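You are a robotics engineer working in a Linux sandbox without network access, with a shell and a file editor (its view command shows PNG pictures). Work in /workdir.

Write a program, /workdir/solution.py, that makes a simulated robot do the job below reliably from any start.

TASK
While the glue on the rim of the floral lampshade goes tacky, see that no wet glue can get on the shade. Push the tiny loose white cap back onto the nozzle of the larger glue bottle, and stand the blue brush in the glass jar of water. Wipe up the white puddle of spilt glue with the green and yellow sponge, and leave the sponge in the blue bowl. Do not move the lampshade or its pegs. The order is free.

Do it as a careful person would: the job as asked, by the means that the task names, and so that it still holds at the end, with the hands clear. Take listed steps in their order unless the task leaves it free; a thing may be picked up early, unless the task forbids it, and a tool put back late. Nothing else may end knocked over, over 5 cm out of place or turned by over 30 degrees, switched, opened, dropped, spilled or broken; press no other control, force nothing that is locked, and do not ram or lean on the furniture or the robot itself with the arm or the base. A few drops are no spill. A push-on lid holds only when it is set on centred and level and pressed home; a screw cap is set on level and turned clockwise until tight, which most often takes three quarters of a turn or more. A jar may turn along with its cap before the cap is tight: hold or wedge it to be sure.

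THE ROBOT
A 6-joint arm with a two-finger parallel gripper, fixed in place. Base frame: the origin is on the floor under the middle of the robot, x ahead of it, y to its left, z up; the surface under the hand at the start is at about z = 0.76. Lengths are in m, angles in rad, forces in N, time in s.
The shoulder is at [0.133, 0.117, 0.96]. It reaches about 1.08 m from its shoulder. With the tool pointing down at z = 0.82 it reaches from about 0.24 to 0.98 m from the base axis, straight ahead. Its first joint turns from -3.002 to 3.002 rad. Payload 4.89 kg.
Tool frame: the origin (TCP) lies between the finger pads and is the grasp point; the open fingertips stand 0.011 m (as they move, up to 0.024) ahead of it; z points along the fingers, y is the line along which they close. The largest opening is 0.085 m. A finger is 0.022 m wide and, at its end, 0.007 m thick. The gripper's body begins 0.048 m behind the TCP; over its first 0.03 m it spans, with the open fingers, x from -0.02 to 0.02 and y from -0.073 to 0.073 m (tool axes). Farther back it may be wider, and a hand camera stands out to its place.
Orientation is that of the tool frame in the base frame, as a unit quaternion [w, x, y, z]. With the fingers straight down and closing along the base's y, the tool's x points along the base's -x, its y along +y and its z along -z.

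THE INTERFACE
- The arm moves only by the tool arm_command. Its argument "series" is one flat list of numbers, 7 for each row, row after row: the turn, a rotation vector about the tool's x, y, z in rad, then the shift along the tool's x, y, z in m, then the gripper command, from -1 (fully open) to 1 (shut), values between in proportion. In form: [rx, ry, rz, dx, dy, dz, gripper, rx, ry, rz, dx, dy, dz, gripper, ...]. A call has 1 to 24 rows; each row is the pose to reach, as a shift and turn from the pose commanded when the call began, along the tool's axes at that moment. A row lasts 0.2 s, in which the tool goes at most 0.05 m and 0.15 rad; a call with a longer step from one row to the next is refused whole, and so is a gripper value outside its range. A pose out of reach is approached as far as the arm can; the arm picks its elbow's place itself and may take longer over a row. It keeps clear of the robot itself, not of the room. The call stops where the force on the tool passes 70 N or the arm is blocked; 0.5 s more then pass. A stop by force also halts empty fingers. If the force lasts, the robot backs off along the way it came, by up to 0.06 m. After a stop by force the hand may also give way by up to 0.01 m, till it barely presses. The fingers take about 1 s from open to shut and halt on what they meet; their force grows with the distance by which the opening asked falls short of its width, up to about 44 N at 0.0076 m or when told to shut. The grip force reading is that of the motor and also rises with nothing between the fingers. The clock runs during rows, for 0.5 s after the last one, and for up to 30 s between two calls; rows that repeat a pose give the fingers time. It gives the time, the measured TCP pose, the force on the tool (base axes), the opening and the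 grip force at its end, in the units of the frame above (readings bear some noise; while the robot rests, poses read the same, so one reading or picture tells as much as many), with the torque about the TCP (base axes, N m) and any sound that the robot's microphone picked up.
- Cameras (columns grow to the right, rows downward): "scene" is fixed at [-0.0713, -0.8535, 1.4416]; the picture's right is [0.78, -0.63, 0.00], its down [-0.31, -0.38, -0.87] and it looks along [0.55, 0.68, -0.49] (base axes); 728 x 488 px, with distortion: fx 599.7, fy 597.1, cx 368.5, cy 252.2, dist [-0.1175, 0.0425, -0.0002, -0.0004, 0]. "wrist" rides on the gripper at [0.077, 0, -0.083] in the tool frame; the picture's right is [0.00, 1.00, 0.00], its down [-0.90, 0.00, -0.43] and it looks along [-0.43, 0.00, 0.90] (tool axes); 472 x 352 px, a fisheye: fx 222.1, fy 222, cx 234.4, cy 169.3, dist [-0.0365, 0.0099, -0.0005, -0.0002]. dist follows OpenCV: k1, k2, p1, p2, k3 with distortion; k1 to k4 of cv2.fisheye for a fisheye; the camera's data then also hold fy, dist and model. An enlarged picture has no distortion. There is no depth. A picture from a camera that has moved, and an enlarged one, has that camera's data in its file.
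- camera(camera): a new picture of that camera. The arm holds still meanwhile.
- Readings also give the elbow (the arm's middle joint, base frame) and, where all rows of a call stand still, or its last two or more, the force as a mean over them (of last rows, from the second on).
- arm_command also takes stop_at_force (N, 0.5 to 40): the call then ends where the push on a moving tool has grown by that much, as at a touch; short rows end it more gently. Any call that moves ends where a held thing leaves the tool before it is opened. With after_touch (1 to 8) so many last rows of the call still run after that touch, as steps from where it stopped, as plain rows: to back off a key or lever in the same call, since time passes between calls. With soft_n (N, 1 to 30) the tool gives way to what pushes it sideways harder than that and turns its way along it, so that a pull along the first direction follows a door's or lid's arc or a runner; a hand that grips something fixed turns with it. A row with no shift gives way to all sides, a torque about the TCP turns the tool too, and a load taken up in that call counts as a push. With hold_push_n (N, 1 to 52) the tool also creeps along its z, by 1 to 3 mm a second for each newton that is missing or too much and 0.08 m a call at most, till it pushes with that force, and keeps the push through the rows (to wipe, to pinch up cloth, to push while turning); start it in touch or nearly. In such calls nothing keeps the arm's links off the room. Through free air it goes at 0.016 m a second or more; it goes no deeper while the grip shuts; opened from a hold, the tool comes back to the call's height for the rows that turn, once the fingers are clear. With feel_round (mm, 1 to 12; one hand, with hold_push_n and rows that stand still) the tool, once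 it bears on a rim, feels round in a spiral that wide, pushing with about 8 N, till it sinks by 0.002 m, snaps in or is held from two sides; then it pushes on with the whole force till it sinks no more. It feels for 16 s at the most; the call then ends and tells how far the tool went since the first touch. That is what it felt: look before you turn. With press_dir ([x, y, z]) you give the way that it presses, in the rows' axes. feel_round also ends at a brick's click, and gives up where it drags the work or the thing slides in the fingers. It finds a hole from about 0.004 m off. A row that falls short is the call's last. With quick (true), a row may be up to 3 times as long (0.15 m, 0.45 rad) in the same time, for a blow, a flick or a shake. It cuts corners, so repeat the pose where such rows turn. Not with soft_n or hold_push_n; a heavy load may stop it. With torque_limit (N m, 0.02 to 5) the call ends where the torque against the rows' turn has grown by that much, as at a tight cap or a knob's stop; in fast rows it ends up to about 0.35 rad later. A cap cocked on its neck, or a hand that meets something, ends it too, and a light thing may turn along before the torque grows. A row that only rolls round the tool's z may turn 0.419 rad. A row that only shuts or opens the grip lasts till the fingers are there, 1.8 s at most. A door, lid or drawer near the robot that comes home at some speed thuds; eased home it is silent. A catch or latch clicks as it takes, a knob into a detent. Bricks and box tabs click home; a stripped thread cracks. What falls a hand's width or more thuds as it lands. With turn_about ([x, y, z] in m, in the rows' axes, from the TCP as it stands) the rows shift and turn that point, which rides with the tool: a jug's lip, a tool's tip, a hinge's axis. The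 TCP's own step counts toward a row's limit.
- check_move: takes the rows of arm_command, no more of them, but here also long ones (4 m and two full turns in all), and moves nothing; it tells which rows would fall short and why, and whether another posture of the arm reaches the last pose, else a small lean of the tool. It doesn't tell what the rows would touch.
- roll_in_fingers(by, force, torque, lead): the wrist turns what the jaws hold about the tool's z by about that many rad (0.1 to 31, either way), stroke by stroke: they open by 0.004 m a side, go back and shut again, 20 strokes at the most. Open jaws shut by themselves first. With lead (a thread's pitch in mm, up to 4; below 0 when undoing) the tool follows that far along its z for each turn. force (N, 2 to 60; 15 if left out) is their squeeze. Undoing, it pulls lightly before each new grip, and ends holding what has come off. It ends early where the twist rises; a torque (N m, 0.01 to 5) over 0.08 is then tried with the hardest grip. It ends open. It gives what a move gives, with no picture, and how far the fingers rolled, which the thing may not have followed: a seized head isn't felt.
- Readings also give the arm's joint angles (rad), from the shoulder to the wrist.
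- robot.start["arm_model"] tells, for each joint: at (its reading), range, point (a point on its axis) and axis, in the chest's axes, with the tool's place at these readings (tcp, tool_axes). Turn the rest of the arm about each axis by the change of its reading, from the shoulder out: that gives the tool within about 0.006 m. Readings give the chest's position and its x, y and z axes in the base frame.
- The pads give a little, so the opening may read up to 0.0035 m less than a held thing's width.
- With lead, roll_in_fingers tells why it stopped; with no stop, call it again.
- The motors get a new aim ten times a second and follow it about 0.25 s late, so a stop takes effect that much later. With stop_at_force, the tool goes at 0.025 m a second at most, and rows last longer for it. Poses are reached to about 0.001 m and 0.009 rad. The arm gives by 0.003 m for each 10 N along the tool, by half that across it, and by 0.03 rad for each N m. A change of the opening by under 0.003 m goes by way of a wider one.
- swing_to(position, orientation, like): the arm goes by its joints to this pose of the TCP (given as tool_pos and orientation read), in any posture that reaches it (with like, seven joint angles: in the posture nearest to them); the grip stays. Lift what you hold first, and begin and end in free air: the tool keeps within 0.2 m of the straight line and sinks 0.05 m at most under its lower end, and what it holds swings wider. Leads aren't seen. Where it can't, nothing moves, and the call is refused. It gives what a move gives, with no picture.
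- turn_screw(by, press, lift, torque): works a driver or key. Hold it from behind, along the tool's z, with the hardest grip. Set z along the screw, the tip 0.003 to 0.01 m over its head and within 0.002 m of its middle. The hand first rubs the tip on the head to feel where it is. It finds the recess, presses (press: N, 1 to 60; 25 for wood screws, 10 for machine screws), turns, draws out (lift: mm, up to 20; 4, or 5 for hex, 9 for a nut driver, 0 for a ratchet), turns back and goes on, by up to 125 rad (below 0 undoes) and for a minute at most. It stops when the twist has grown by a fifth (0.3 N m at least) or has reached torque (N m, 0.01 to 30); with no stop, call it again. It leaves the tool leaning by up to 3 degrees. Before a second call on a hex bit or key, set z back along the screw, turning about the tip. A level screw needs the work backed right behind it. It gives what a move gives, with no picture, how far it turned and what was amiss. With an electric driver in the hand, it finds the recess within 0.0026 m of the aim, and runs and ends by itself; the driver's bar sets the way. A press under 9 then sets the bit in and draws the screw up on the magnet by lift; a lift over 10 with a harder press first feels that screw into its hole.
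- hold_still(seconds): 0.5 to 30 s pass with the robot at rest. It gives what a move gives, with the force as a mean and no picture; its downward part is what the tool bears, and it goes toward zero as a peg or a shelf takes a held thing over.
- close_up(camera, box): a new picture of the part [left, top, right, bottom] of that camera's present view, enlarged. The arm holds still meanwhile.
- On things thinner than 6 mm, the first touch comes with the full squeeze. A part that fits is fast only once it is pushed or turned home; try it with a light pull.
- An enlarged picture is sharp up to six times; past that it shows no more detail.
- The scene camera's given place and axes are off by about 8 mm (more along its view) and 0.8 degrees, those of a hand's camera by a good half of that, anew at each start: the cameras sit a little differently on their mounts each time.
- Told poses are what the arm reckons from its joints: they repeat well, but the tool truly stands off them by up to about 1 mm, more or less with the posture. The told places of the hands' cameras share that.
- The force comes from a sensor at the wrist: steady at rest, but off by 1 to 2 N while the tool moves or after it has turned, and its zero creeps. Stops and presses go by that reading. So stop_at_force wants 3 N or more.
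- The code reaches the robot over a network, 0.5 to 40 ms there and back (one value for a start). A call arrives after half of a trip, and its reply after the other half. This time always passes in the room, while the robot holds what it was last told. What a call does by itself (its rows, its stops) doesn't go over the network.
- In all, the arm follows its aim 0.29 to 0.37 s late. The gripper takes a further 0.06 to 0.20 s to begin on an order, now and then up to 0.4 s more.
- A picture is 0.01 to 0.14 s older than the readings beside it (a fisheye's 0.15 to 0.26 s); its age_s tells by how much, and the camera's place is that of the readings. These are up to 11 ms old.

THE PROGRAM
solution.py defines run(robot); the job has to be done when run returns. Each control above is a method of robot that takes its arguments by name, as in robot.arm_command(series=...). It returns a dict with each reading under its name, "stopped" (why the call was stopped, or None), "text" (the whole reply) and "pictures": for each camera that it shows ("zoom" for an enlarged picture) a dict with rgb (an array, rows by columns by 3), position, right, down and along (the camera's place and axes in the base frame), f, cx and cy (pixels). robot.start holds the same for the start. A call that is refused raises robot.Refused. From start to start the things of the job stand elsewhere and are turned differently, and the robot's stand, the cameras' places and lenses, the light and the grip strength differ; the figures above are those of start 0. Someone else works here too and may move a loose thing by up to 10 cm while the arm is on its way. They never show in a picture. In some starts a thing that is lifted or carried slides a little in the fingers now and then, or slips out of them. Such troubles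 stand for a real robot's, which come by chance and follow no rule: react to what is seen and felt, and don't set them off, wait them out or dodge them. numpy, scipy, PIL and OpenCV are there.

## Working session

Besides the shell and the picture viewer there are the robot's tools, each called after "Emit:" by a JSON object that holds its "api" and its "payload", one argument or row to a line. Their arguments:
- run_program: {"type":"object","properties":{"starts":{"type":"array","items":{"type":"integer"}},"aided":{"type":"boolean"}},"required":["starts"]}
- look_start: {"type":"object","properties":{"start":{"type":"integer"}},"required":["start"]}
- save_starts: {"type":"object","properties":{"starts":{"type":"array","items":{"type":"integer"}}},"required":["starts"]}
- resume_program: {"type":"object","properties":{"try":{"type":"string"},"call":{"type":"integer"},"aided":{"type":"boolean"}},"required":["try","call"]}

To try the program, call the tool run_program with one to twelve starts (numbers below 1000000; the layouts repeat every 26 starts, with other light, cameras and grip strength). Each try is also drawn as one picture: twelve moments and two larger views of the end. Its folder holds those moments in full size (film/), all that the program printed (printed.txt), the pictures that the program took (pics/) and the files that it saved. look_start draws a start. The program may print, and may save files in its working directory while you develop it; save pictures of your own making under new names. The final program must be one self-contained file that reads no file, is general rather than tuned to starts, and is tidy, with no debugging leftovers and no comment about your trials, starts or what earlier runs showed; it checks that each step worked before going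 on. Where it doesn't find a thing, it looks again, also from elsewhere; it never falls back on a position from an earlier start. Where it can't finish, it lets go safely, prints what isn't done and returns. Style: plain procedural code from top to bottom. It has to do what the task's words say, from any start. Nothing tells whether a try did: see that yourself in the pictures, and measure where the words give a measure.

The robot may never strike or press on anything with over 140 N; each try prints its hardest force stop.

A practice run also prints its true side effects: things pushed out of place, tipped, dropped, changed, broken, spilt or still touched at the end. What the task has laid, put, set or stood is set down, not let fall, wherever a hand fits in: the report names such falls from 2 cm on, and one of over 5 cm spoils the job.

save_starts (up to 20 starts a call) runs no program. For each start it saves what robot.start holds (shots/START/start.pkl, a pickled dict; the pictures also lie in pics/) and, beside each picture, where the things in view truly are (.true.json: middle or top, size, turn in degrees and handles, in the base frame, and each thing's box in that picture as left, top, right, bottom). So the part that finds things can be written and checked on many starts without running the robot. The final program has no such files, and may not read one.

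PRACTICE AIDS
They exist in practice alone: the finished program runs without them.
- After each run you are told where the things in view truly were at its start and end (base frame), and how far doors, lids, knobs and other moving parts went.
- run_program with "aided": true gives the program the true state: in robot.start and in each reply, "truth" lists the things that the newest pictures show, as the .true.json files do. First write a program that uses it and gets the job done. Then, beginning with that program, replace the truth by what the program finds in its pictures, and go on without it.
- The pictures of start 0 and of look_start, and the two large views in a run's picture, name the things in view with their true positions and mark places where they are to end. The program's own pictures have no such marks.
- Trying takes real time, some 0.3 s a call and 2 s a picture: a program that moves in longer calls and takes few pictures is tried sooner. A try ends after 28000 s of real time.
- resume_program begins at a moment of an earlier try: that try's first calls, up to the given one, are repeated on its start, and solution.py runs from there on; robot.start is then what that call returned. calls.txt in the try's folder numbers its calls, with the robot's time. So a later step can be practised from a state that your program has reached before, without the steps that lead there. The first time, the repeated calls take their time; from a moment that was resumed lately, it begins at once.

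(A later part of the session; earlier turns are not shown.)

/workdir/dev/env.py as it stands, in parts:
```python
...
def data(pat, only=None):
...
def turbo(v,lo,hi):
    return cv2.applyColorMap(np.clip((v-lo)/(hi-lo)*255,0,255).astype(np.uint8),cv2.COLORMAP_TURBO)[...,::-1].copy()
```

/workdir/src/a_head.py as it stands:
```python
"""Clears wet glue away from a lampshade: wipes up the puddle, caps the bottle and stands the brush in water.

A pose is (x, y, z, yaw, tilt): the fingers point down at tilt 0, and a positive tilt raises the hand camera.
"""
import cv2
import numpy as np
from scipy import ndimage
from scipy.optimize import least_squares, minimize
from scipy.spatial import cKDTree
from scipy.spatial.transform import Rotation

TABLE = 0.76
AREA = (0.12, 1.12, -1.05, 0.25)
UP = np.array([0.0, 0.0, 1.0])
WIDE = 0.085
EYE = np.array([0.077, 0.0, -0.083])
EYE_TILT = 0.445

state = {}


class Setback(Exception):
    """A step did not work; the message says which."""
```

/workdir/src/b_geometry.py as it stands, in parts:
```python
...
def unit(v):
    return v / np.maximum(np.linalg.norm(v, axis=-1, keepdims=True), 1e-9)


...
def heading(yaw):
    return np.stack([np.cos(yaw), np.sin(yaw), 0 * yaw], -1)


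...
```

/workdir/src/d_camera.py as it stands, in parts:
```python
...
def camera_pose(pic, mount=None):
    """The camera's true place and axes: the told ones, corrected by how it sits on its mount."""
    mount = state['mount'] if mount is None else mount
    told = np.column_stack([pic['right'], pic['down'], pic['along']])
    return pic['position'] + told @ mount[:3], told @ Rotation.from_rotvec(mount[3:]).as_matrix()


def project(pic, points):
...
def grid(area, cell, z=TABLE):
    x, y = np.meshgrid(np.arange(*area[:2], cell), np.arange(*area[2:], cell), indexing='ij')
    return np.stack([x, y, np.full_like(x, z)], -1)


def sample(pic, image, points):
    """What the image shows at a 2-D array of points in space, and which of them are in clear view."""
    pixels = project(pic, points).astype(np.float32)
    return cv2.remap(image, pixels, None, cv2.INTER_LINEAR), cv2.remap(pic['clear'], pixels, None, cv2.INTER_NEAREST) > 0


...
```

View /workdir/dev/m.png

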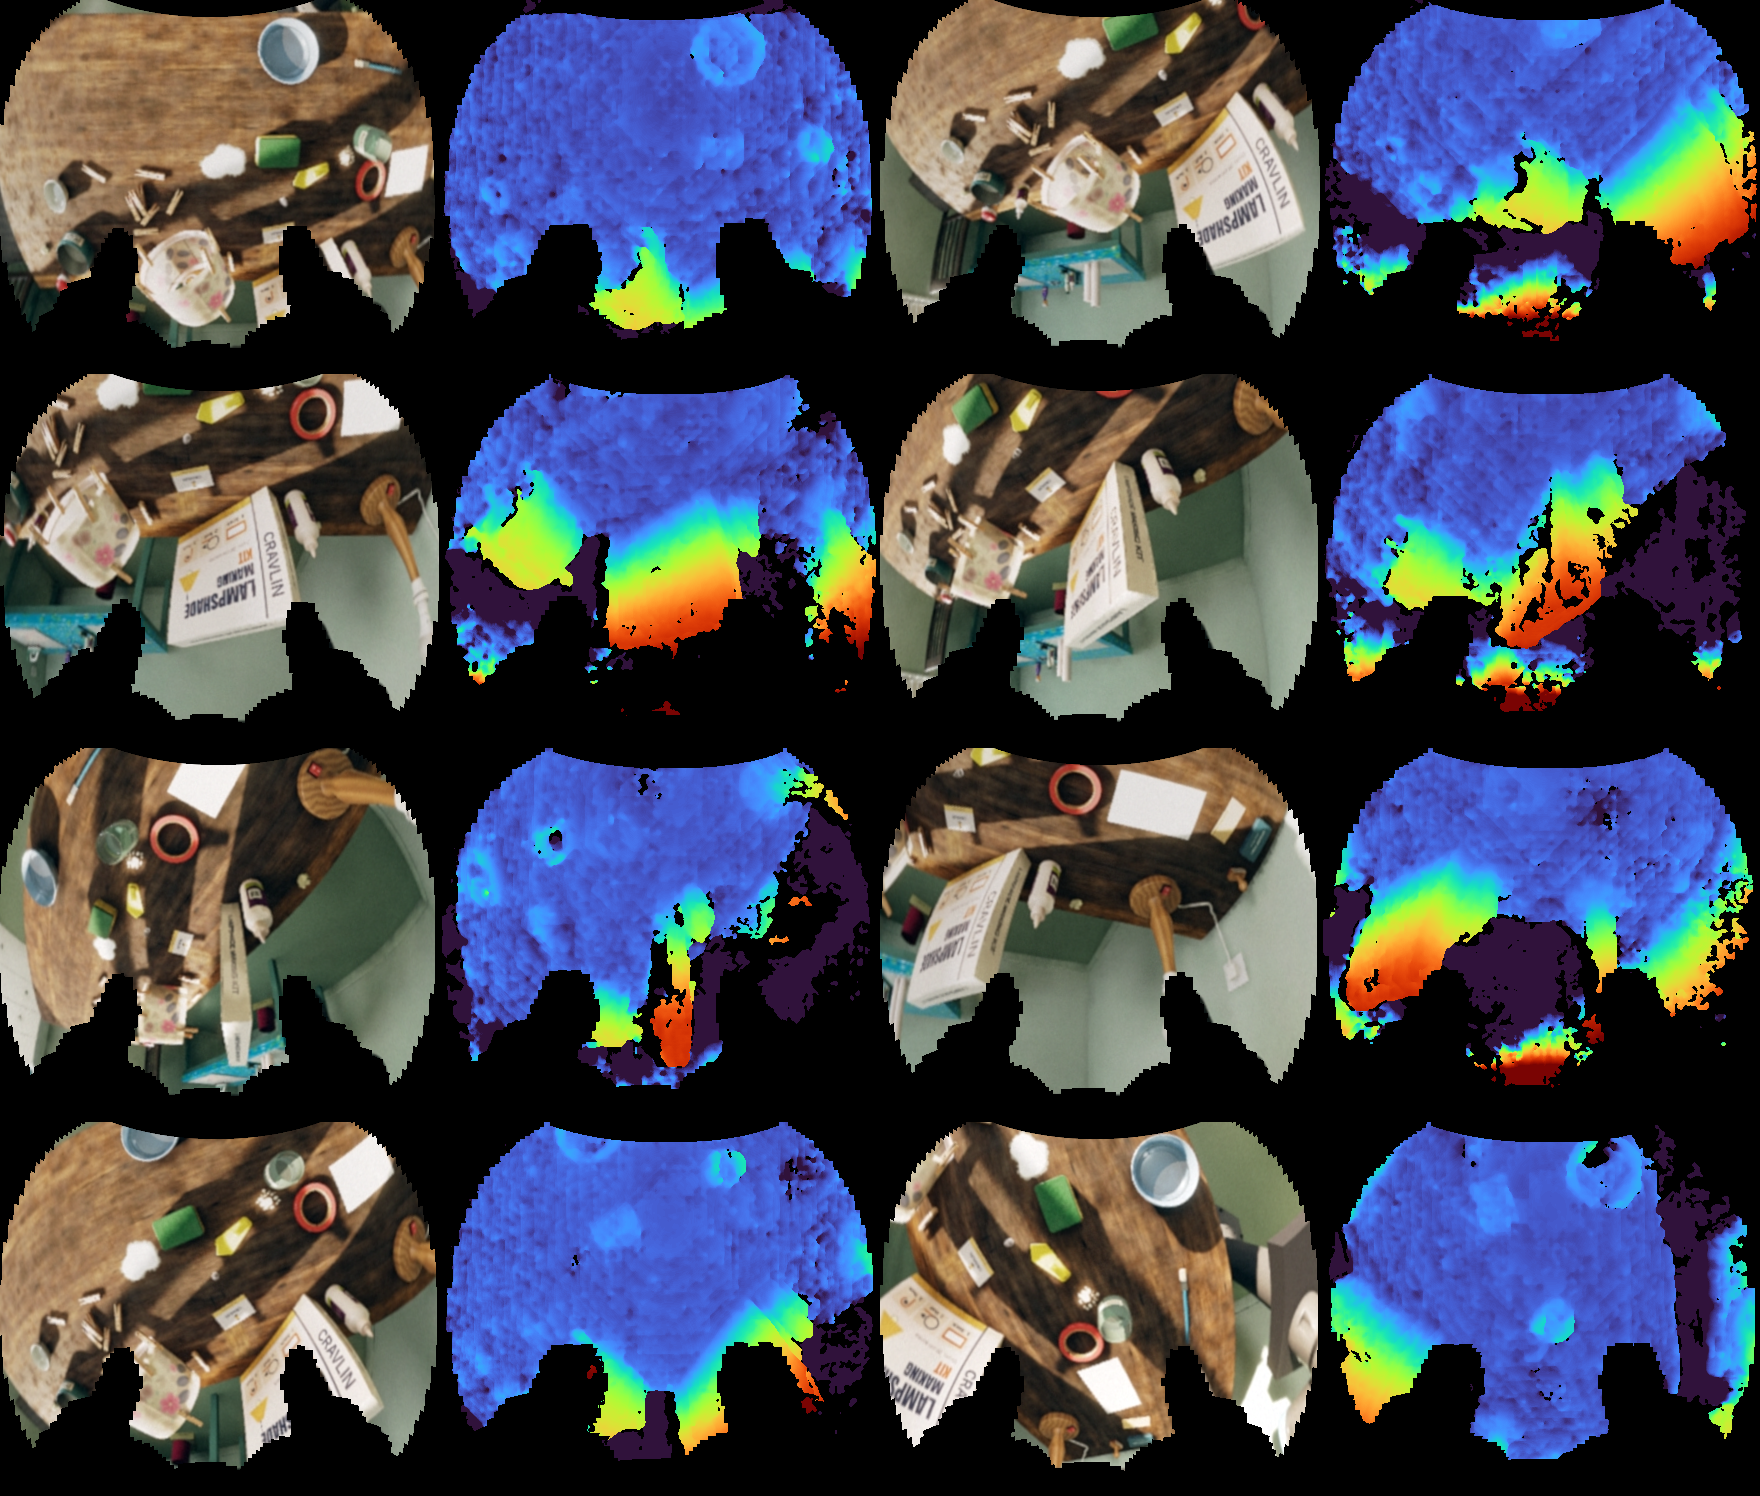

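```bash
cd /workdir; cat > src/e_depth.py <<'EOF'
# ---------------------------------------------------------------- what stands in the way

def depth_map(one, other):
    """Matches two pictures taken side by side; gives the first camera, its axes, its rays and their lengths."""
    left, right = sorted((one, other), key=lambda pic: pic['position'] @ one['right'])
    eye, second = camera_pose(left)[0], camera_pose(right)[0]
    across = unit(second - eye)
    ahead = unit(left['along'] - across * (left['along'] @ across))
    frame = np.column_stack([across, np.cross(ahead, across), ahead])
    most = 96
    sideways, downward = np.meshgrid(np.arange(-220 - most, 220) / 220, np.arange(-190, 190) / 220)
    ray = np.stack([np.sin(sideways), np.cos(sideways) * np.sin(downward), np.cos(sideways) * np.cos(downward)], -1) @ frame.T
    (a, seen_a), (b, seen_b) = sample(left, left['rgb'], eye + ray), sample(right, right['rgb'], second + ray)
    matcher = cv2.StereoSGBM_create(0, most, 5, P1=600, P2=3000, disp12MaxDiff=1, uniquenessRatio=12,
                                    speckleWindowSize=80, speckleRange=2, mode=cv2.STEREO_SGBM_MODE_HH)
    shift = matcher.compute(a * seen_a[..., None], b * seen_b[..., None]) / 16
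    row, column = np.indices(shift.shape)
    seen_a, seen_b = (ndimage.binary_erosion(seen, iterations=3) for seen in (seen_a, seen_b))
    good = (shift > 2) & seen_a & seen_b[row, np.clip(column - shift, 0, column.max()).astype(int)]
    length = np.linalg.norm(second - eye) * np.cos(sideways - shift / 220) / np.sin(np.maximum(shift, 1) / 220)
    return eye, frame, ray[:, most:], np.where(good, length, np.nan)[:, most:]


def raised_points(pics):
    """Points well above the table that several picture pairs agree on and that the others do not see through."""
    maps = [depth_map(a, b) for a, b in zip(pics[::2], pics[1::2])]
    points = np.concatenate([(eye + ray * length[..., None])[length < 0.6] for eye, _, ray, length in maps])
    points = points[np.all((points > (AREA[0], AREA[2], TABLE + 0.025)) & (points < (AREA[1], AREA[3], 1.3)), axis=1)]
    points = np.unique(np.round(points / 0.004), axis=0) * 0.004
    votes, doubts = np.zeros(len(points)), np.zeros(len(points))
    for eye, frame, _, length in maps:
        x, y, z = ((points - eye) @ frame).T
        far = np.sqrt(x * x + y * y + z * z)
        at = 190 + 220 * np.arctan2(y, z), 220 + 220 * np.arcsin(x / far)
        gap = (ndimage.map_coordinates(length, at, order=0, cval=np.nan) - far) / (0.003 + 0.045 * far ** 2)
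        votes += np.abs(gap) < 1
        doubts += gap > 2
    return points[(votes >= 2) & (votes > 2 * doubts)]


EOF
cat > dev/t3.py <<'EOF'
exec(open('dev/env.py').read())
ims=[]
for s,d in data('runs/013_*'):
    t=time.time(); X=raised_points(d['pics']); print(s,len(X),time.time()-t)
    H=np.zeros((500,650)); X=X[np.argsort(X[:,2])]
    ij=((X[:,:2]-(AREA[0],AREA[2]))/0.002).astype(int).clip(0,(498,648))
    for a in (0,1):
        for b in (0,1): np.maximum.at(H,(ij[:,0]+a,ij[:,1]+b),X[:,2])
    im=turbo(H,0.72,1.15); im[H==0]=30
    px=lambda p:(int((p[1]-AREA[2])/0.002),int((p[0]-AREA[0])/0.002))
    for n,t in d['truth'].items():
        if 'size' in t and n in('lampshade kit box','large glue bottle','brush jar','water bowl','light bulb'):
            c=np.array(t['centre']); a=heading(np.radians(t['yaw']))*t['size'][0]/2; b=heading(np.radians(t['yaw']+90))*t['size'][1]/2
            if 'box' in n: cv2.polylines(im,[np.array([px(c+a+b),px(c+a-b),px(c-a-b),px(c-a+b)])],True,(255,255,255),1)
            else: cv2.circle(im,px(c),int(t['size'][0]/0.004),(255,255,255),1)
    ims.append(im)
sheet(ims,3,'dev/m.png')
EOF
python3 dev/t3.py
```

```text
1 42007 2.8634419441223145
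4 35488 2.615169048309326
5 40769 2.7823479175567627
8 40102 2.6468749046325684
25 35889 2.539318799972534
48 37627 2.798635721206665
```

View /workdir/dev/m.png

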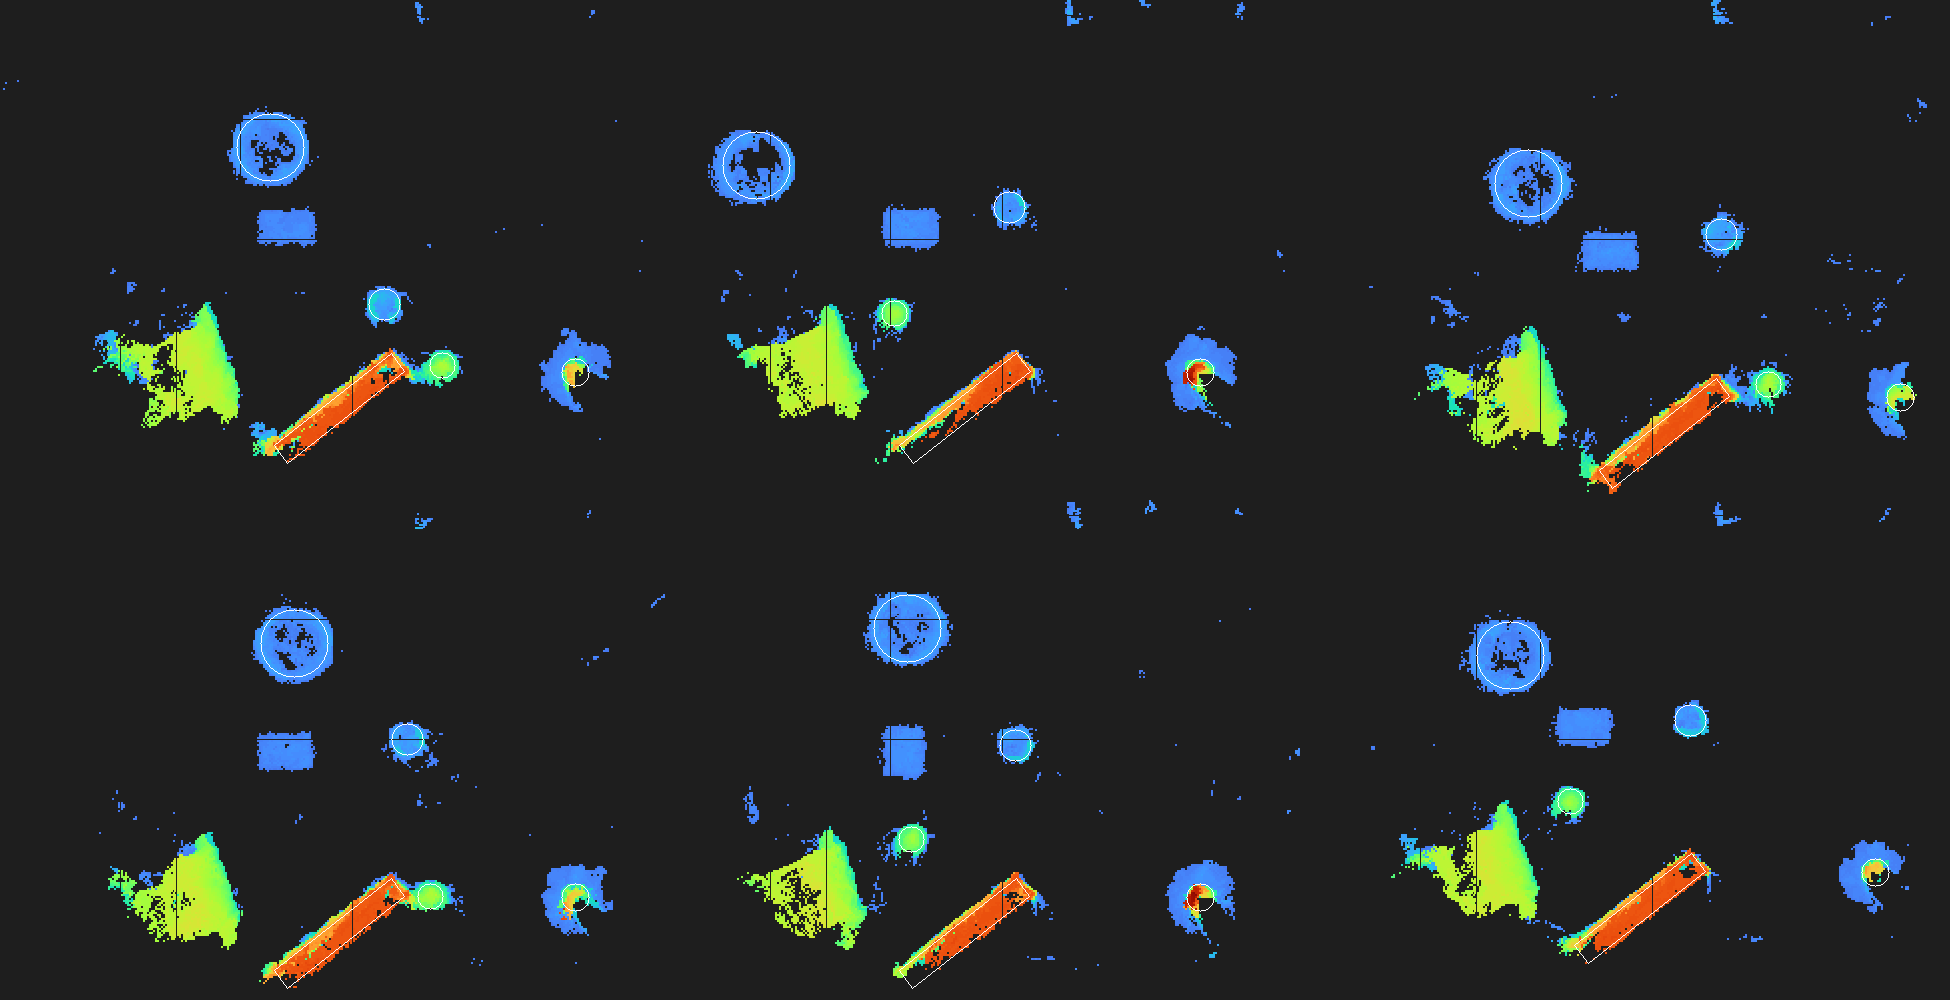

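```bash
cd /workdir; cat > dev/t4.py <<'EOF'
exec(open('dev/env.py').read())
np.set_printoptions(linewidth=200)
ims=[]
for s,d in data('runs/012_*'):
    P=d['pics']; T=d['truth']
    px=np.concatenate([p['rgb'][p['clear']>0][::5] for p in P]).astype(float)
    l=px.sum(1); white=np.median(px[l>np.percentile(l,97)],0)
    G=grid((0.3,0.9,-0.8,0.0),0.004)
    tops=[sample(p,p['rgb'],G) for p in P]
    A=np.array([np.where(o[...,None],t,np.nan) for t,o in tops]); med=np.nanmedian(A,0)
    ex=[np.nanmedian((a/med)[...,1]) for a in A]
    wood=np.nanmedian(med.reshape(-1,3),0)
    def col(X):
        v=[sample(p,p['rgb'],np.array(X,float)[None,None]) for p in P]
        return np.round(np.median([a[0,0] for a,o in v if o[0,0]],0)/white*240).astype(int)
    b=T['glue brush']
    print(s,'white',white,'wood',np.round(wood/white*240),'exp %.2f %.2f'%(min(ex),max(ex)),'sp',col(T['sponge']['centre'][:2]+[0.792]),'bowl',col(T['water bowl']['centre']),'jar',col(T['brush jar']['centre'][:2]+[0.81]),'brush',col(b['centre']),'cap',col(T['nozzle cap']['centre']),'bot',col(T['large glue bottle']['centre'][:2]+[0.8]))
    ims.append(np.clip(np.nan_to_num(np.nanmedian([np.where(o[...,None],t,np.nan) for t,o in [sample(p,p['rgb'],grid((0.15,1.0,-0.95,0.1),0.0022)) for p in P]],0))/white*240,0,255).astype(np.uint8))
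sheet(ims,4,'dev/m.png')
EOF
python3 dev/t4.py 2>&1 | grep -v -i warn | grep -v calibrated
```

```text
  ex=[np.nanmedian((a/med)[...,1]) for a in A]
  ex=[np.nanmedian((a/med)[...,1]) for a in A]
1 white [254. 252. 247.] wood [129. 102.  68.] exp 0.88 1.06 sp [ 53 110  64] bowl [143 157 167] jar [100 131 109] brush [145 196 204] cap [157 150 142] bot [83 34 69]
4 white [253. 248. 247.] wood [133. 101.  66.] exp 0.95 1.08 sp [ 57 110  61] bowl [156 167 172] jar [76 86 75] brush [33 72 85] cap [157 149 140] bot [111  99  77]
5 white [241. 234. 233.] wood [140. 112.  75.] exp 0.91 1.11 sp [ 57 113  63] bowl [150 161 167] jar [ 98 117  98] brush [105 163 171] cap [175 169 163] bot [189 178 179]
8 white [232. 228. 225.] wood [127. 101.  68.] exp 0.88 1.14 sp [ 50 101  54] bowl [136 149 156] jar [129 146 122] brush [ 99 152 162] cap [157 149 140] bot [194 186 175]
10 white [255. 250. 242.] wood [131. 101.  66.] exp 0.91 1.07 sp [ 58 117  65] bowl [157 169 180] jar [130 145 123] brush [166 199 205] cap [157 147 140] bot [146 132 111]
12 white [255. 255. 254.] wood [143. 113.  74.] exp 0.88 1.16 sp [147 198 133] bowl [173 192 203] jar [ 94 106  94] brush [159 194 204] cap [186 179 171] bot [109  42  88]
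20 white [220. 217. 213.] wood [121.  95.  61.] exp 0.91 1.07 sp [130 184 118] bowl [139 152 158] jar [104 127 106] brush [ 93 159 173] cap [161 153 143] bot [142 121  71]
24 white [255. 254. 252.] wood [128.  97.  63.] exp 0.94 1.11 sp [ 51 108  57] bowl [151 161 166] jar [116 124 105] brush [118 169 172] cap [149 137 124] bot [152 111 106]
25 white [254. 253. 248.] wood [131. 103.  69.] exp 0.89 1.09 sp [ 66 121  69] bowl [150 162 171] jar [85 94 81] brush [129 180 187] cap [158 148 137] bot [92 40 74]
28 white [254. 248. 247.] wood [132. 104.  68.] exp 0.83 1.05 sp [ 51 107  60] bowl [150 162 168] jar [75 89 74] brush [153 188 192] cap [156 145 136] bot [94 49 61]
43 white [255. 254. 246.] wood [156. 116.  76.] exp 0.93 1.19 sp [ 66 117  65] bowl [168 169 173] jar [114 124 101] brush [136 183 190] cap [194 176 166] bot [86 36 60]
48 white [211. 255. 255.] wood [125. 102.  74.] exp 0.92 1.12 sp [ 53 113  71] bowl [143 158 180] jar [111 128 116] brush [ 81 125 151] cap [160 155 163] bot [85 49 59]
```

View /workdir/dev/m.png

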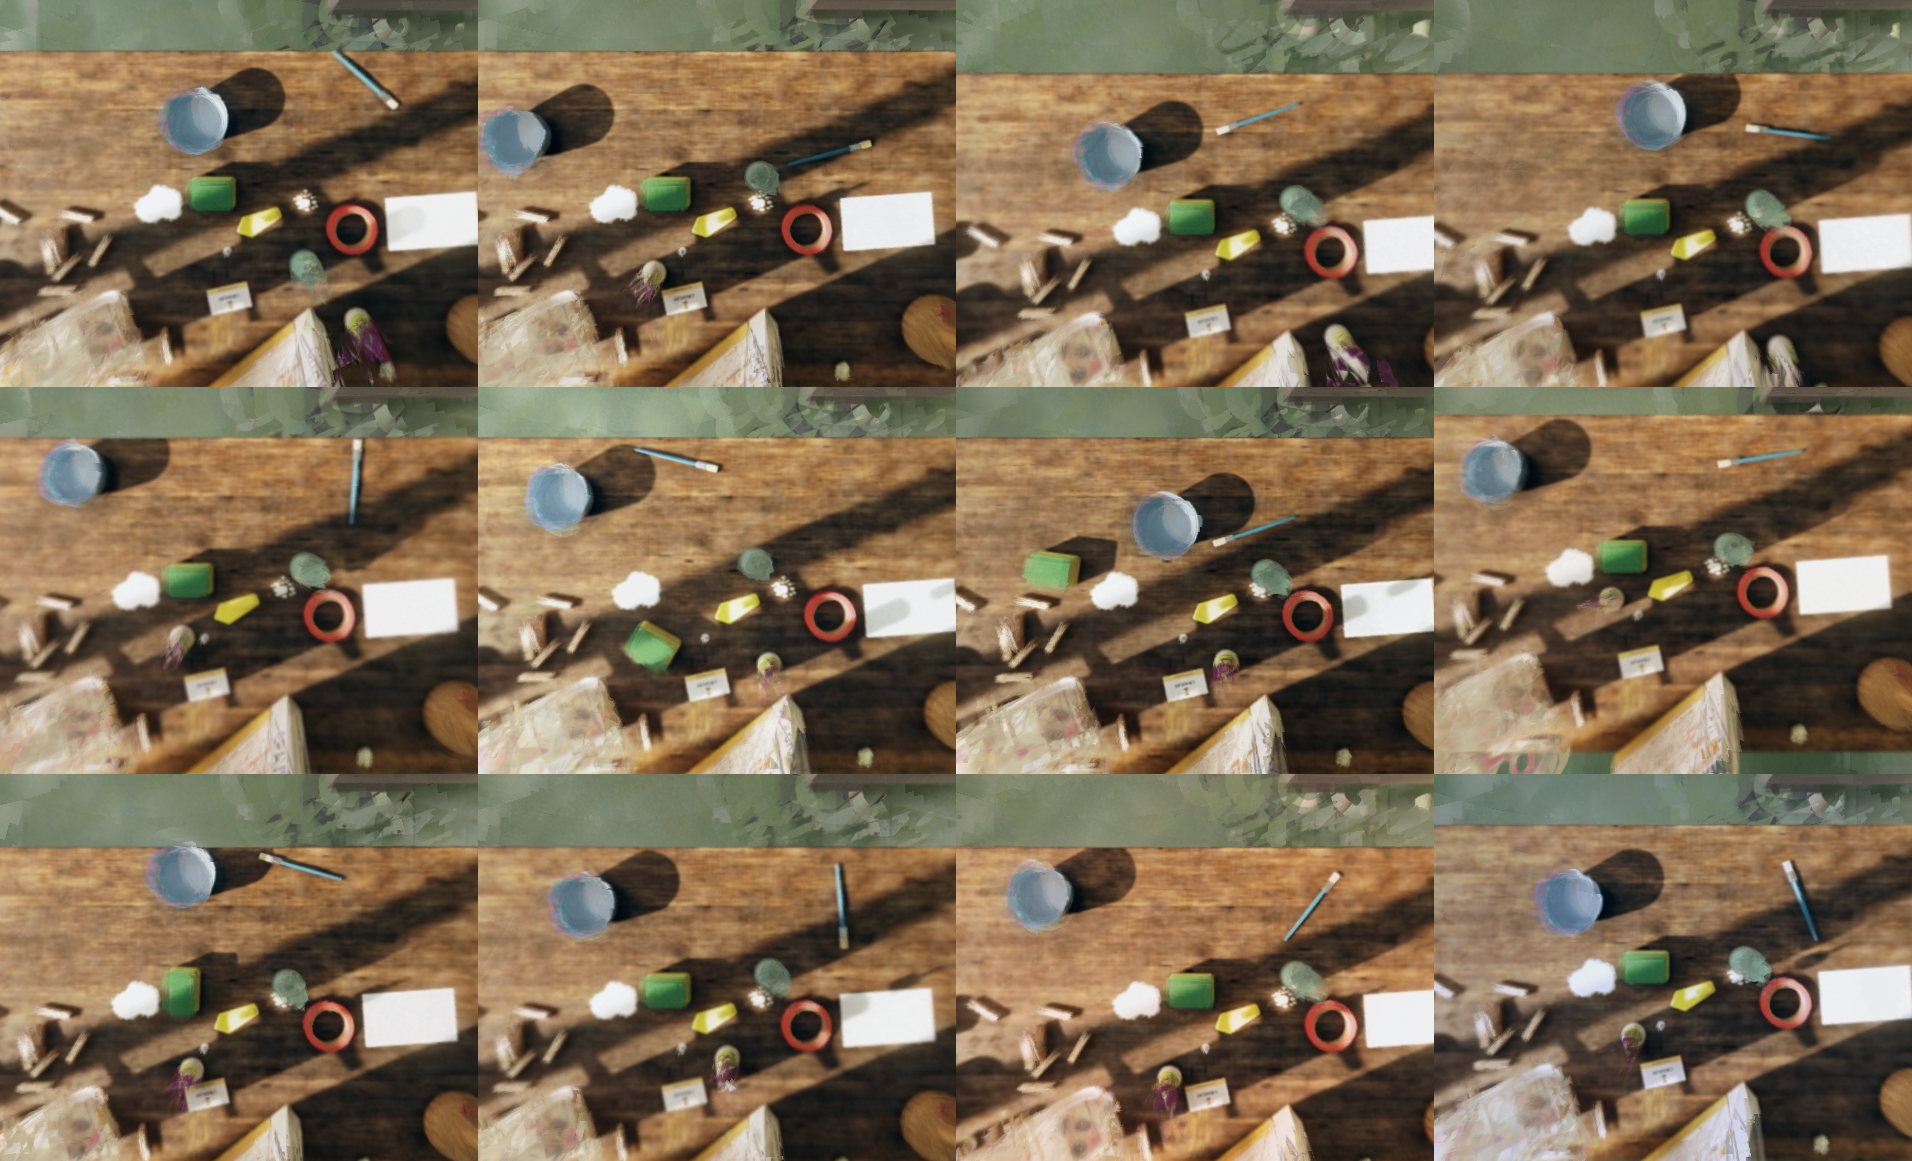

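```bash
cd /workdir; cat > src/f_find.py <<'EOF'
# ---------------------------------------------------------------- finding things by their colour

def balance_colours(pics):
    """Scales the colours so that the wooden table top has its usual brown whatever the light and the camera."""
    table = grid((0.3, 0.9, -0.8, 0.0), 0.008)
    wood = np.concatenate([colour[seen] for colour, seen in (sample(pic, pic['rgb'], table) for pic in pics)])
    state['gain'] = (WOOD / np.median(wood, axis=0)).astype(np.float32)


def tint(pic, name):
    """How strongly each pixel shows a tint: about 0 on wood in sun or shade, and 1 on a thing of that tint."""
    if name not in pic:
        r, g, b = np.moveaxis(cv2.GaussianBlur(pic['rgb'], (0, 0), 0.6) * state['gain'], -1, 0)
        pale, green = b - 0.55 * r, g - np.maximum(r, b)
        pic.update(pale=(pale - 5) / 45, white=np.minimum(pale / 45, np.minimum(r, b) / 70 - 1.2) - 0.5,
                   green=(green - 5) / 35, blue=np.minimum(b - r + 5, 2 * (b - g) + 20) / 25,
                   magenta=(np.minimum(r, b) - g) / 20, glass=np.minimum((g - r + 8) / 15, (38 - green) / 10))
    return pic[name]


def top_view(pics, name, cells, share=0.5):
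    """A map of a tint on a level grid: the value that all but this share of the pictures reach."""
    layers = []
    for pic in pics:
        value, seen = sample(pic, tint(pic, name), cells)
        steep = np.linalg.norm(cells[..., :2] - pic['position'][:2], axis=-1) < 1.3 * (pic['position'][2] - cells[..., 2])
        layers.append(np.where(seen & steep, np.clip(value, 0, 1), np.nan))
    layers = np.sort(layers, axis=0)
    rank = np.maximum(np.isfinite(layers).sum(0) - 1, 0) * share
    return np.nan_to_num(np.take_along_axis(layers, rank.astype(int)[None], 0)[0])


def round_candidates(pics, name, area):
    """Places where the thing's discs of colour stand out against their surroundings, the likeliest first."""
    cell, score = 0.002 if name == 'cap' else 0.004, []
    for colour, height, radius, weight in DISCS[name]:
        cells = grid(area, cell, TABLE + height)
        reach = int((radius + 0.016) / cell)
        far = cell * np.hypot(*np.mgrid[-reach:reach + 1, -reach:reach + 1])
        disc, ring = far < radius, (far > radius + 0.004) & (far < radius + 0.016)
        contrast = cv2.filter2D(top_view(pics, colour, cells, 0.35), -1, disc / disc.sum() - ring / ring.sum())
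        score.append(weight * contrast)
    score = np.sum(score, axis=0)
    peaks = np.argwhere((score == ndimage.maximum_filter(score, 9)) & (score > 0.15))
    return sorted(((score[i, j], np.r_[cells[i, j, :2], TABLE]) for i, j in peaks), key=lambda peak: -peak[0])


def patches(pics, colour, height, area, cell=0.002):
    """The connected patches of a tint at this height: their points, middle, long direction, length and width."""
    cells = grid(area, cell, TABLE + height)
    labels, _ = ndimage.label(top_view(pics, colour, cells) > 0.5, np.ones((3, 3)))
    for label, box in enumerate(ndimage.find_objects(labels), 1):
        points = cells[box][labels[box] == label]
        if len(points) >= 4:
            middle, sides, angle = cv2.minAreaRect(points[:, :2].astype(np.float32))
            yield {'points': points, 'area': len(points) * cell ** 2, 'at': np.r_[middle, TABLE],
                   'yaw': np.radians(angle + 90 * (sides[0] < sides[1])),
                   'length': max(sides) + cell, 'width': min(sides) + cell}


EOF
python3 - <<'EOF'
import re
s=open('/workdir/src/a_head.py').read()
s=s.replace("state = {}\n", """WOOD = np.array([130, 102, 68])

# Discs of colour by which round things are spotted: tint, height, radius, weight.
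DISCS = {'bowl': [('blue', 0.044, 0.066, 1.0)],
         'jar': [('glass', 0.005, 0.032, 0.5), ('glass', 0.085, 0.032, 0.5)],
         'bottle': [('pale', 0.120, 0.025, 0.3), ('pale', 0.150, 0.014, 0.3), ('magenta', 0.060, 0.026, 0.2),
                    ('pale', 0.005, 0.026, 0.2)],
         'cap': [('pale', 0.008, 0.007, 0.5), ('pale', 0.014, 0.007, 0.5)]}

state = {}
""")
open('/workdir/src/a_head.py','w').write(s)
EOF
cat > dev/t5.py <<'EOF'
exec(open('dev/env.py').read())
N={'bowl':'water bowl','jar':'brush jar','bottle':'large glue bottle','cap':'nozzle cap'}
ims=[]
import itertools
for s,d in itertools.chain(data('runs/013_*'),data('runs/012_*',[10,12,20,24,28,43])):
    P=d['pics']; T=d['truth']; balance_colours(P); t=time.time()
    o=[]
    for n,tn in N.items():
        c=round_candidates(P,n,AREA); tr=np.array(T[tn]['centre'][:2])
        e=[np.linalg.norm(p[:2]-tr) for _,p in c]; k=int(np.argmin(e))
        oth=[x for i,x in enumerate(c) if e[i]>0.03]
        o.append('%s #%d %.2f e%.0f | %s'%(n,k,c[k][0],e[k]*1000,('%.2f@%.2f,%.2f'%(oth[0][0],*oth[0][1][:2])) if oth else '-'))
    print(s,' ; '.join(o),'%.1fs'%(time.time()-t))
    for col,h in(('green',0.032),('blue',0.005),('white',0)):
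        print('      ',col,[(np.round(p['at'][:2],3).tolist(),int(np.degrees(p['yaw'])),int(p['length']*1000),int(p['width']*1000),round(p['area']/p['length']/p['width'],2)) for p in patches(P,col,h,AREA) if p['area']>0.0005 and p['length']<0.25][:5]) if s in (4,48,43) else 0
    if s in (4,48,43):
        A=(0.15,1.05,-0.95,0.15)
        ims+=[(np.dstack([top_view(P,c,grid(A,0.0025,TABLE+h)) for c,h in L])*255).astype(np.uint8) for L in ([('white',0),('green',.032),('blue',.005)],[('magenta',.06),('glass',.085),('pale',0.15)],[('pale',.01)]*3)]
sheet(ims,3,'dev/m.png')
EOF
python3 dev/t5.py 2>&1 | grep -v calibrated
```

```text
1 bowl #0 0.65 e18 | 0.23@0.64,0.25 ; jar #0 0.57 e1 | 0.47@1.12,-0.24 ; bottle #0 0.49 e8 | 0.31@0.59,0.07 ; cap #2 0.79 e2 | 0.82@0.38,-0.10 5.5s
4 bowl #0 0.87 e2 | 0.44@0.62,0.25 ; jar #0 0.91 e1 | 0.40@0.67,0.25 ; bottle #0 0.50 e4 | 0.35@0.59,0.04 ; cap #0 0.81 e2 | 0.81@0.93,-0.63 4.9s
       green [([0.571, -0.53], 90, 93, 63, 0.96), ([1.065, -0.723], 41, 61, 61, 0.39)]
       blue [([0.164, 0.226], 90, 45, 21, 0.55), ([0.446, -0.858], 114, 173, 135, 0.75), ([0.494, -0.202], 104, 143, 17, 0.72), ([0.627, 0.229], 180, 103, 40, 0.79)]
       white [([0.146, 0.213], 90, 71, 54, 0.67), ([0.389, -0.849], 59, 69, 16, 0.44), ([0.446, -0.833], 23, 56, 37, 0.72), ([0.596, -0.655], 99, 107, 80, 0.73), ([0.604, 0.141], 170, 82, 56, 0.82)]
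5 bowl #0 0.73 e3 | - ; jar #0 0.76 e1 | 0.53@1.12,-0.16 ; bottle #0 0.47 e6 | 0.31@0.67,-0.03 ; cap #3 0.77 e3 | 0.86@0.44,-0.37 4.4s
8 bowl #0 0.81 e1 | 0.23@0.12,0.25 ; jar #0 0.83 e3 | 0.43@0.28,-0.14 ; bottle #0 0.41 e10 | 0.33@0.67,-0.06 ; cap #1 0.80 e2 | 0.83@0.43,-0.26 4.6s
25 bowl #0 0.79 e1 | 0.47@0.67,0.25 ; jar #0 0.77 e3 | 0.46@1.07,-0.59 ; bottle #0 0.48 e2 | 0.37@0.65,-0.13 ; cap #0 0.81 e2 | 0.78@0.68,-0.80 4.8s
48 bowl #0 0.70 e17 | 0.23@0.64,0.25 ; jar #0 0.69 e4 | 0.44@0.22,-0.07 ; bottle #0 0.46 e4 | 0.33@0.58,0.08 ; cap #5 0.72 e3 | 0.91@0.63,-0.38 4.8s
       green [([0.569, -0.48], 90, 94, 64, 0.94)]
       blue [([0.438, -0.64], 70, 173, 126, 0.65), ([0.45, -0.136], 21, 136, 22, 0.67), ([0.829, -1.024], 8, 55, 26, 0.64)]
       white [([0.142, 0.213], 90, 71, 45, 0.69), ([0.38, -0.163], 21, 80, 16, 0.5), ([0.405, -0.612], 16, 118, 51, 0.45), ([0.596, -0.605], 90, 103, 81, 0.74), ([0.603, 0.189], 170, 80, 55, 0.82)]
10 bowl #0 0.93 e2 | 0.53@0.63,0.25 ; jar #0 0.83 e2 | 0.50@0.23,-0.06 ; bottle #0 0.48 e4 | 0.40@0.63,-0.12 ; cap #2 0.79 e2 | 0.80@0.93,-0.63 2.7s
12 bowl #0 0.86 e4 | 0.22@0.65,0.25 ; jar #0 0.91 e2 | 0.41@0.40,-0.69 ; bottle #0 0.49 e4 | 0.45@0.63,-0.08 ; cap #0 0.88 e3 | 0.83@0.33,-0.43 2.6s
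20 bowl #0 0.95 e3 | 0.29@0.63,-0.01 ; jar #0 0.81 e0 | 0.43@0.23,-0.20 ; bottle #1 0.44 e2 | 0.47@0.63,-0.08 ; cap #0 0.91 e2 | 0.85@0.49,-0.38 2.8s
24 bowl #0 0.92 e1 | 0.42@0.59,0.25 ; jar #0 0.86 e3 | 0.42@0.34,-0.73 ; bottle #0 0.47 e3 | 0.32@0.60,-0.11 ; cap #3 0.81 e2 | 0.85@0.32,-0.32 2.9s
28 bowl #0 0.84 e1 | 0.49@0.68,0.25 ; jar #0 0.87 e3 | 0.49@0.28,-0.14 ; bottle #1 0.44 e5 | 0.47@0.66,-0.12 ; cap #0 0.84 e3 | 0.80@0.68,-0.80 3.1s
43 bowl #0 0.82 e2 | 0.35@0.67,0.04 ; jar #0 0.80 e0 | 0.48@0.67,-0.04 ; bottle #0 0.49 e3 | 0.46@0.66,-0.05 ; cap #1 0.84 e3 | 0.85@0.38,-0.13 2.9s
       green [([0.619, -0.431], 90, 91, 63, 0.95)]
       blue [([0.148, 0.222], 94, 56, 33, 0.57), ([0.413, -0.757], 118, 151, 132, 0.74), ([0.46, -0.185], 141, 134, 11, 0.68), ([0.636, -0.558], 111, 88, 47, 0.68), ([0.685, 0.046], 93, 192, 108, 0.94)]
       white [([0.142, 0.217], 90, 63, 41, 0.56), ([0.645, -0.555], 99, 105, 77, 0.73), ([0.651, 0.229], 180, 80, 40, 0.81), ([0.686, 0.049], 94, 204, 119, 0.96), ([0.646, -0.237], 60, 38, 27, 0.66)]
```

View /workdir/dev/m.png

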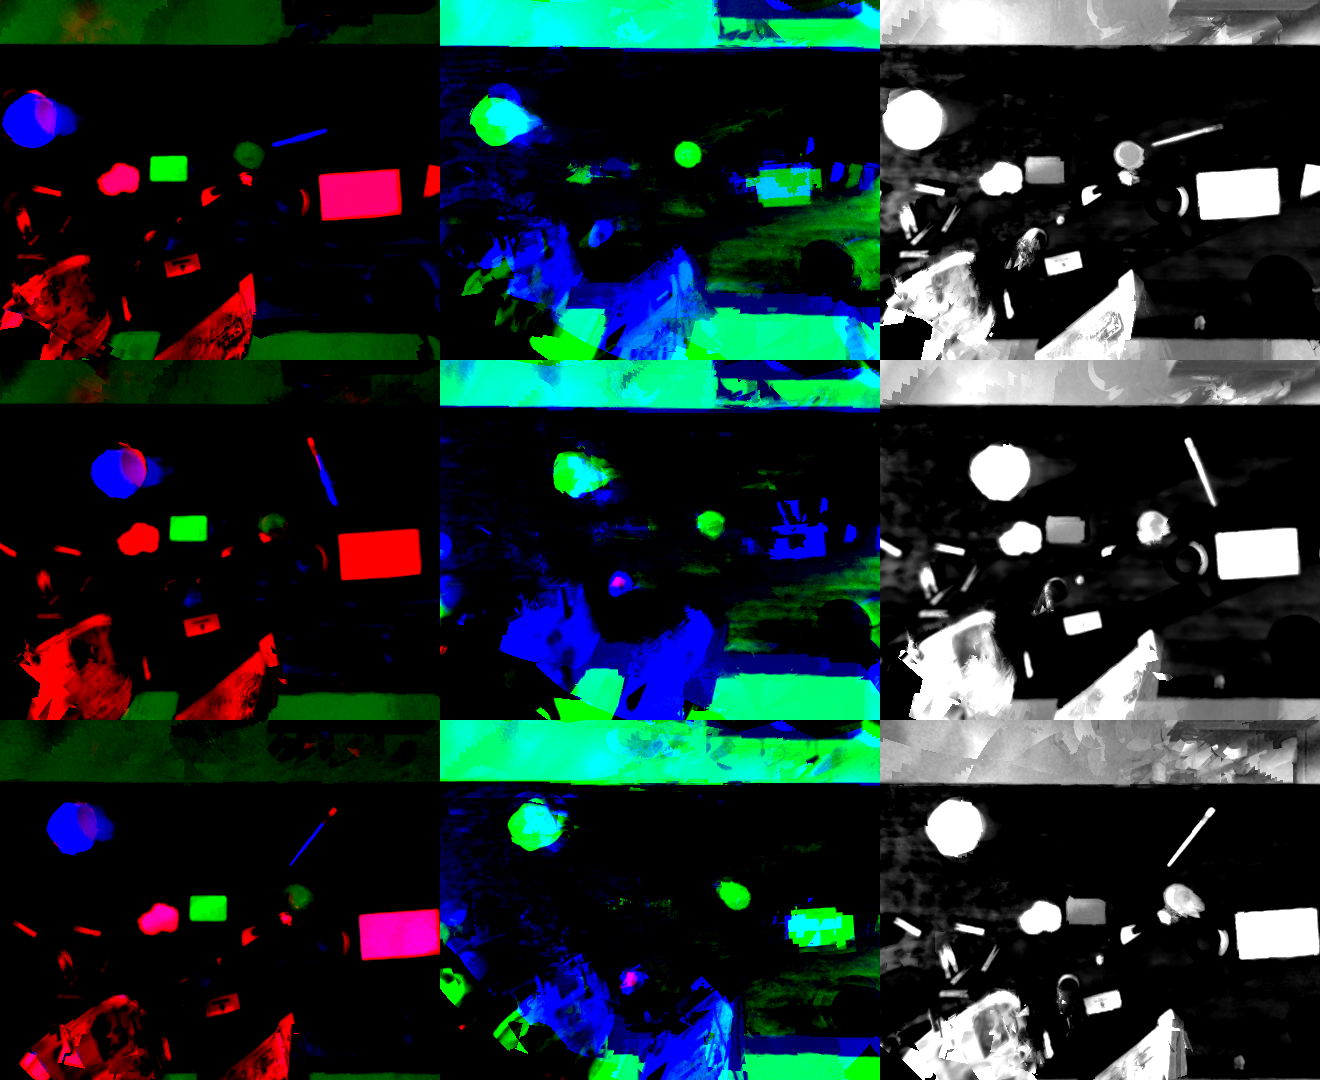

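```bash
cd /workdir; cat > src/g_outline.py <<'EOF'
# ---------------------------------------------------------------- measuring round things by their outline

def rings(name, foot, axis=UP):
    """Circles about the thing's axis that give its shape."""
    height, radius = np.array(SHAPES[name]).T[..., None, None]
    across = unit(np.cross(axis, np.eye(3)[np.argmin(np.abs(axis))]))
    angle = np.linspace(0, 2 * np.pi, 32, endpoint=False)[:, None]
    return foot + height * axis + radius * (np.cos(angle) * across + np.sin(angle) * np.cross(axis, across))


def edges(pic, blur):
    if ('edges', blur) not in pic:
        down, right = np.gradient(cv2.GaussianBlur(tint(pic, 'pale'), (0, 0), blur))
        pic['edges', blur] = np.dstack([right, down]) / np.sqrt(right ** 2 + down ** 2 + (0.2 / blur) ** 2)[..., None]
    return pic['edges', blur]


def outline(pic, shape):
    """The pixels along the shape's outline that are in clear view, their inward normals, and their share."""
    corners = np.round(16 * np.clip(project(pic, shape), -999, 1999)).astype(np.int32)
    mask = np.zeros_like(pic['clear'])
    for pair in zip(corners, corners[1:]):
        cv2.fillConvexPoly(mask, cv2.convexHull(np.concatenate(pair)), 1, shift=4)
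    contours = cv2.findContours(mask, cv2.RETR_EXTERNAL, cv2.CHAIN_APPROX_NONE)[0]
    contour = contours[0][:, 0] if contours else np.zeros((1, 2), int)
    normal = unit(np.roll(contour, -2, 0) - np.roll(contour, 2, 0))[:, ::-1] * (1, -1)
    shown = (pic['clear'][contour[:, 1], contour[:, 0]] > 0) & np.all((contour > 1) & (contour + 2 < mask.shape[::-1]), 1)
    return contour[shown], normal[shown], shown.mean()


def support(pic, shape, blur):
    """How well the edges in the picture follow the shape's outline, from 0 to 1."""
    pixels, normal, share = outline(pic, shape)
    along = np.sum(edges(pic, blur)[pixels[:, 1], pixels[:, 0]] * normal, axis=1)
    return np.maximum(along, -0.5 * along).mean() if share > 0.25 else 0.0


def fit_outline(pics, shape, guess, steps):
    """Adjusts the parameters of shape() till its outline fits the pictures; gives them and each picture's support."""
    best, size = np.array(guess, float), np.array(steps, float)
    middle = shape(best).mean((0, 1))
    for _ in range(5):
        blurs = [round(np.clip(0.5 * size[0] * pic['f'] / np.linalg.norm(middle - pic['position']), 1.5, 12) - 0.01)
                 for pic in pics]
        best = minimize(lambda values: -sum(support(pic, shape(values), blur) for pic, blur in zip(pics, blurs)), best,
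                        method='Nelder-Mead', options={'initial_simplex': np.vstack([best, best + np.diag(size)]),
                                                       'maxfev': 14 * len(best), 'xatol': 0, 'fatol': 0}).x
        size /= -2
        size = np.abs(size)
    return best, np.array([support(pic, shape(best), blur) for pic, blur in zip(pics, blurs)])


EOF
python3 - <<'EOF'
s=open('/workdir/src/a_head.py').read()
s=s.replace("# Discs of colour", """# Profiles of the round things: height above the foot, radius.
SHAPES = {'bowl': [(0, 0.045), (0.025, 0.060), (0.046, 0.068)],
          'jar': [(0, 0.033), (0.075, 0.033), (0.090, 0.030)],
          'bottle': [(0, 0.026), (0.120, 0.026), (0.136, 0.013), (0.138, 0.014), (0.153, 0.014), (0.154, 0.007),
                     (0.160, 0.006), (0.181, 0.002)],
          'cap': [(0, 0.0075), (0.014, 0.0072), (0.025, 0.0035), (0.029, 0.002)]}

# Discs of colour""")
open('/workdir/src/a_head.py','w').write(s)
EOF
cat > dev/t6.py <<'EOF'
exec(open('dev/env.py').read())
N={'bowl':'water bowl','jar':'brush jar','bottle':'large glue bottle'}
ims=[]
for s,d in data('runs/013_*',[4,25]):
    P=d['pics']; T=d['truth']; balance_colours(P)
    for n,tn in N.items():
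        tr=np.r_[T[tn]['centre'][:2],TABLE]
        good=[p for p in P[::2] if outline(p,rings(n,tr))[2]>0.95 and len(outline(p,rings(n,tr))[0])>60]
        good.sort(key=lambda p:np.linalg.norm(p['position']-tr))
        for p in good[:1]+good[2:7:2]:
            c=project(p,rings(n,tr).mean((0,1))); K=3.5
            q=dict(p,f=p['f']*K,fy=p['fy']*K,cx=(p['cx']-c[0])*K+150,cy=(p['cy']-c[1])*K+150,clear=np.ones((300,300),np.uint8))
            im=cv2.warpAffine(p['rgb'],np.array([[K,0,150-K*c[0]],[0,K,150-K*c[1]]]),(300,300),flags=cv2.INTER_CUBIC)
            px=outline(q,rings(n,tr))[0][::3]; im[px[:,1],px[:,0]]=(255,0,0); ims.append(im)
sheet(ims,6,'dev/m.png')
EOF
python3 dev/t6.py
```

```text
(no output)
```

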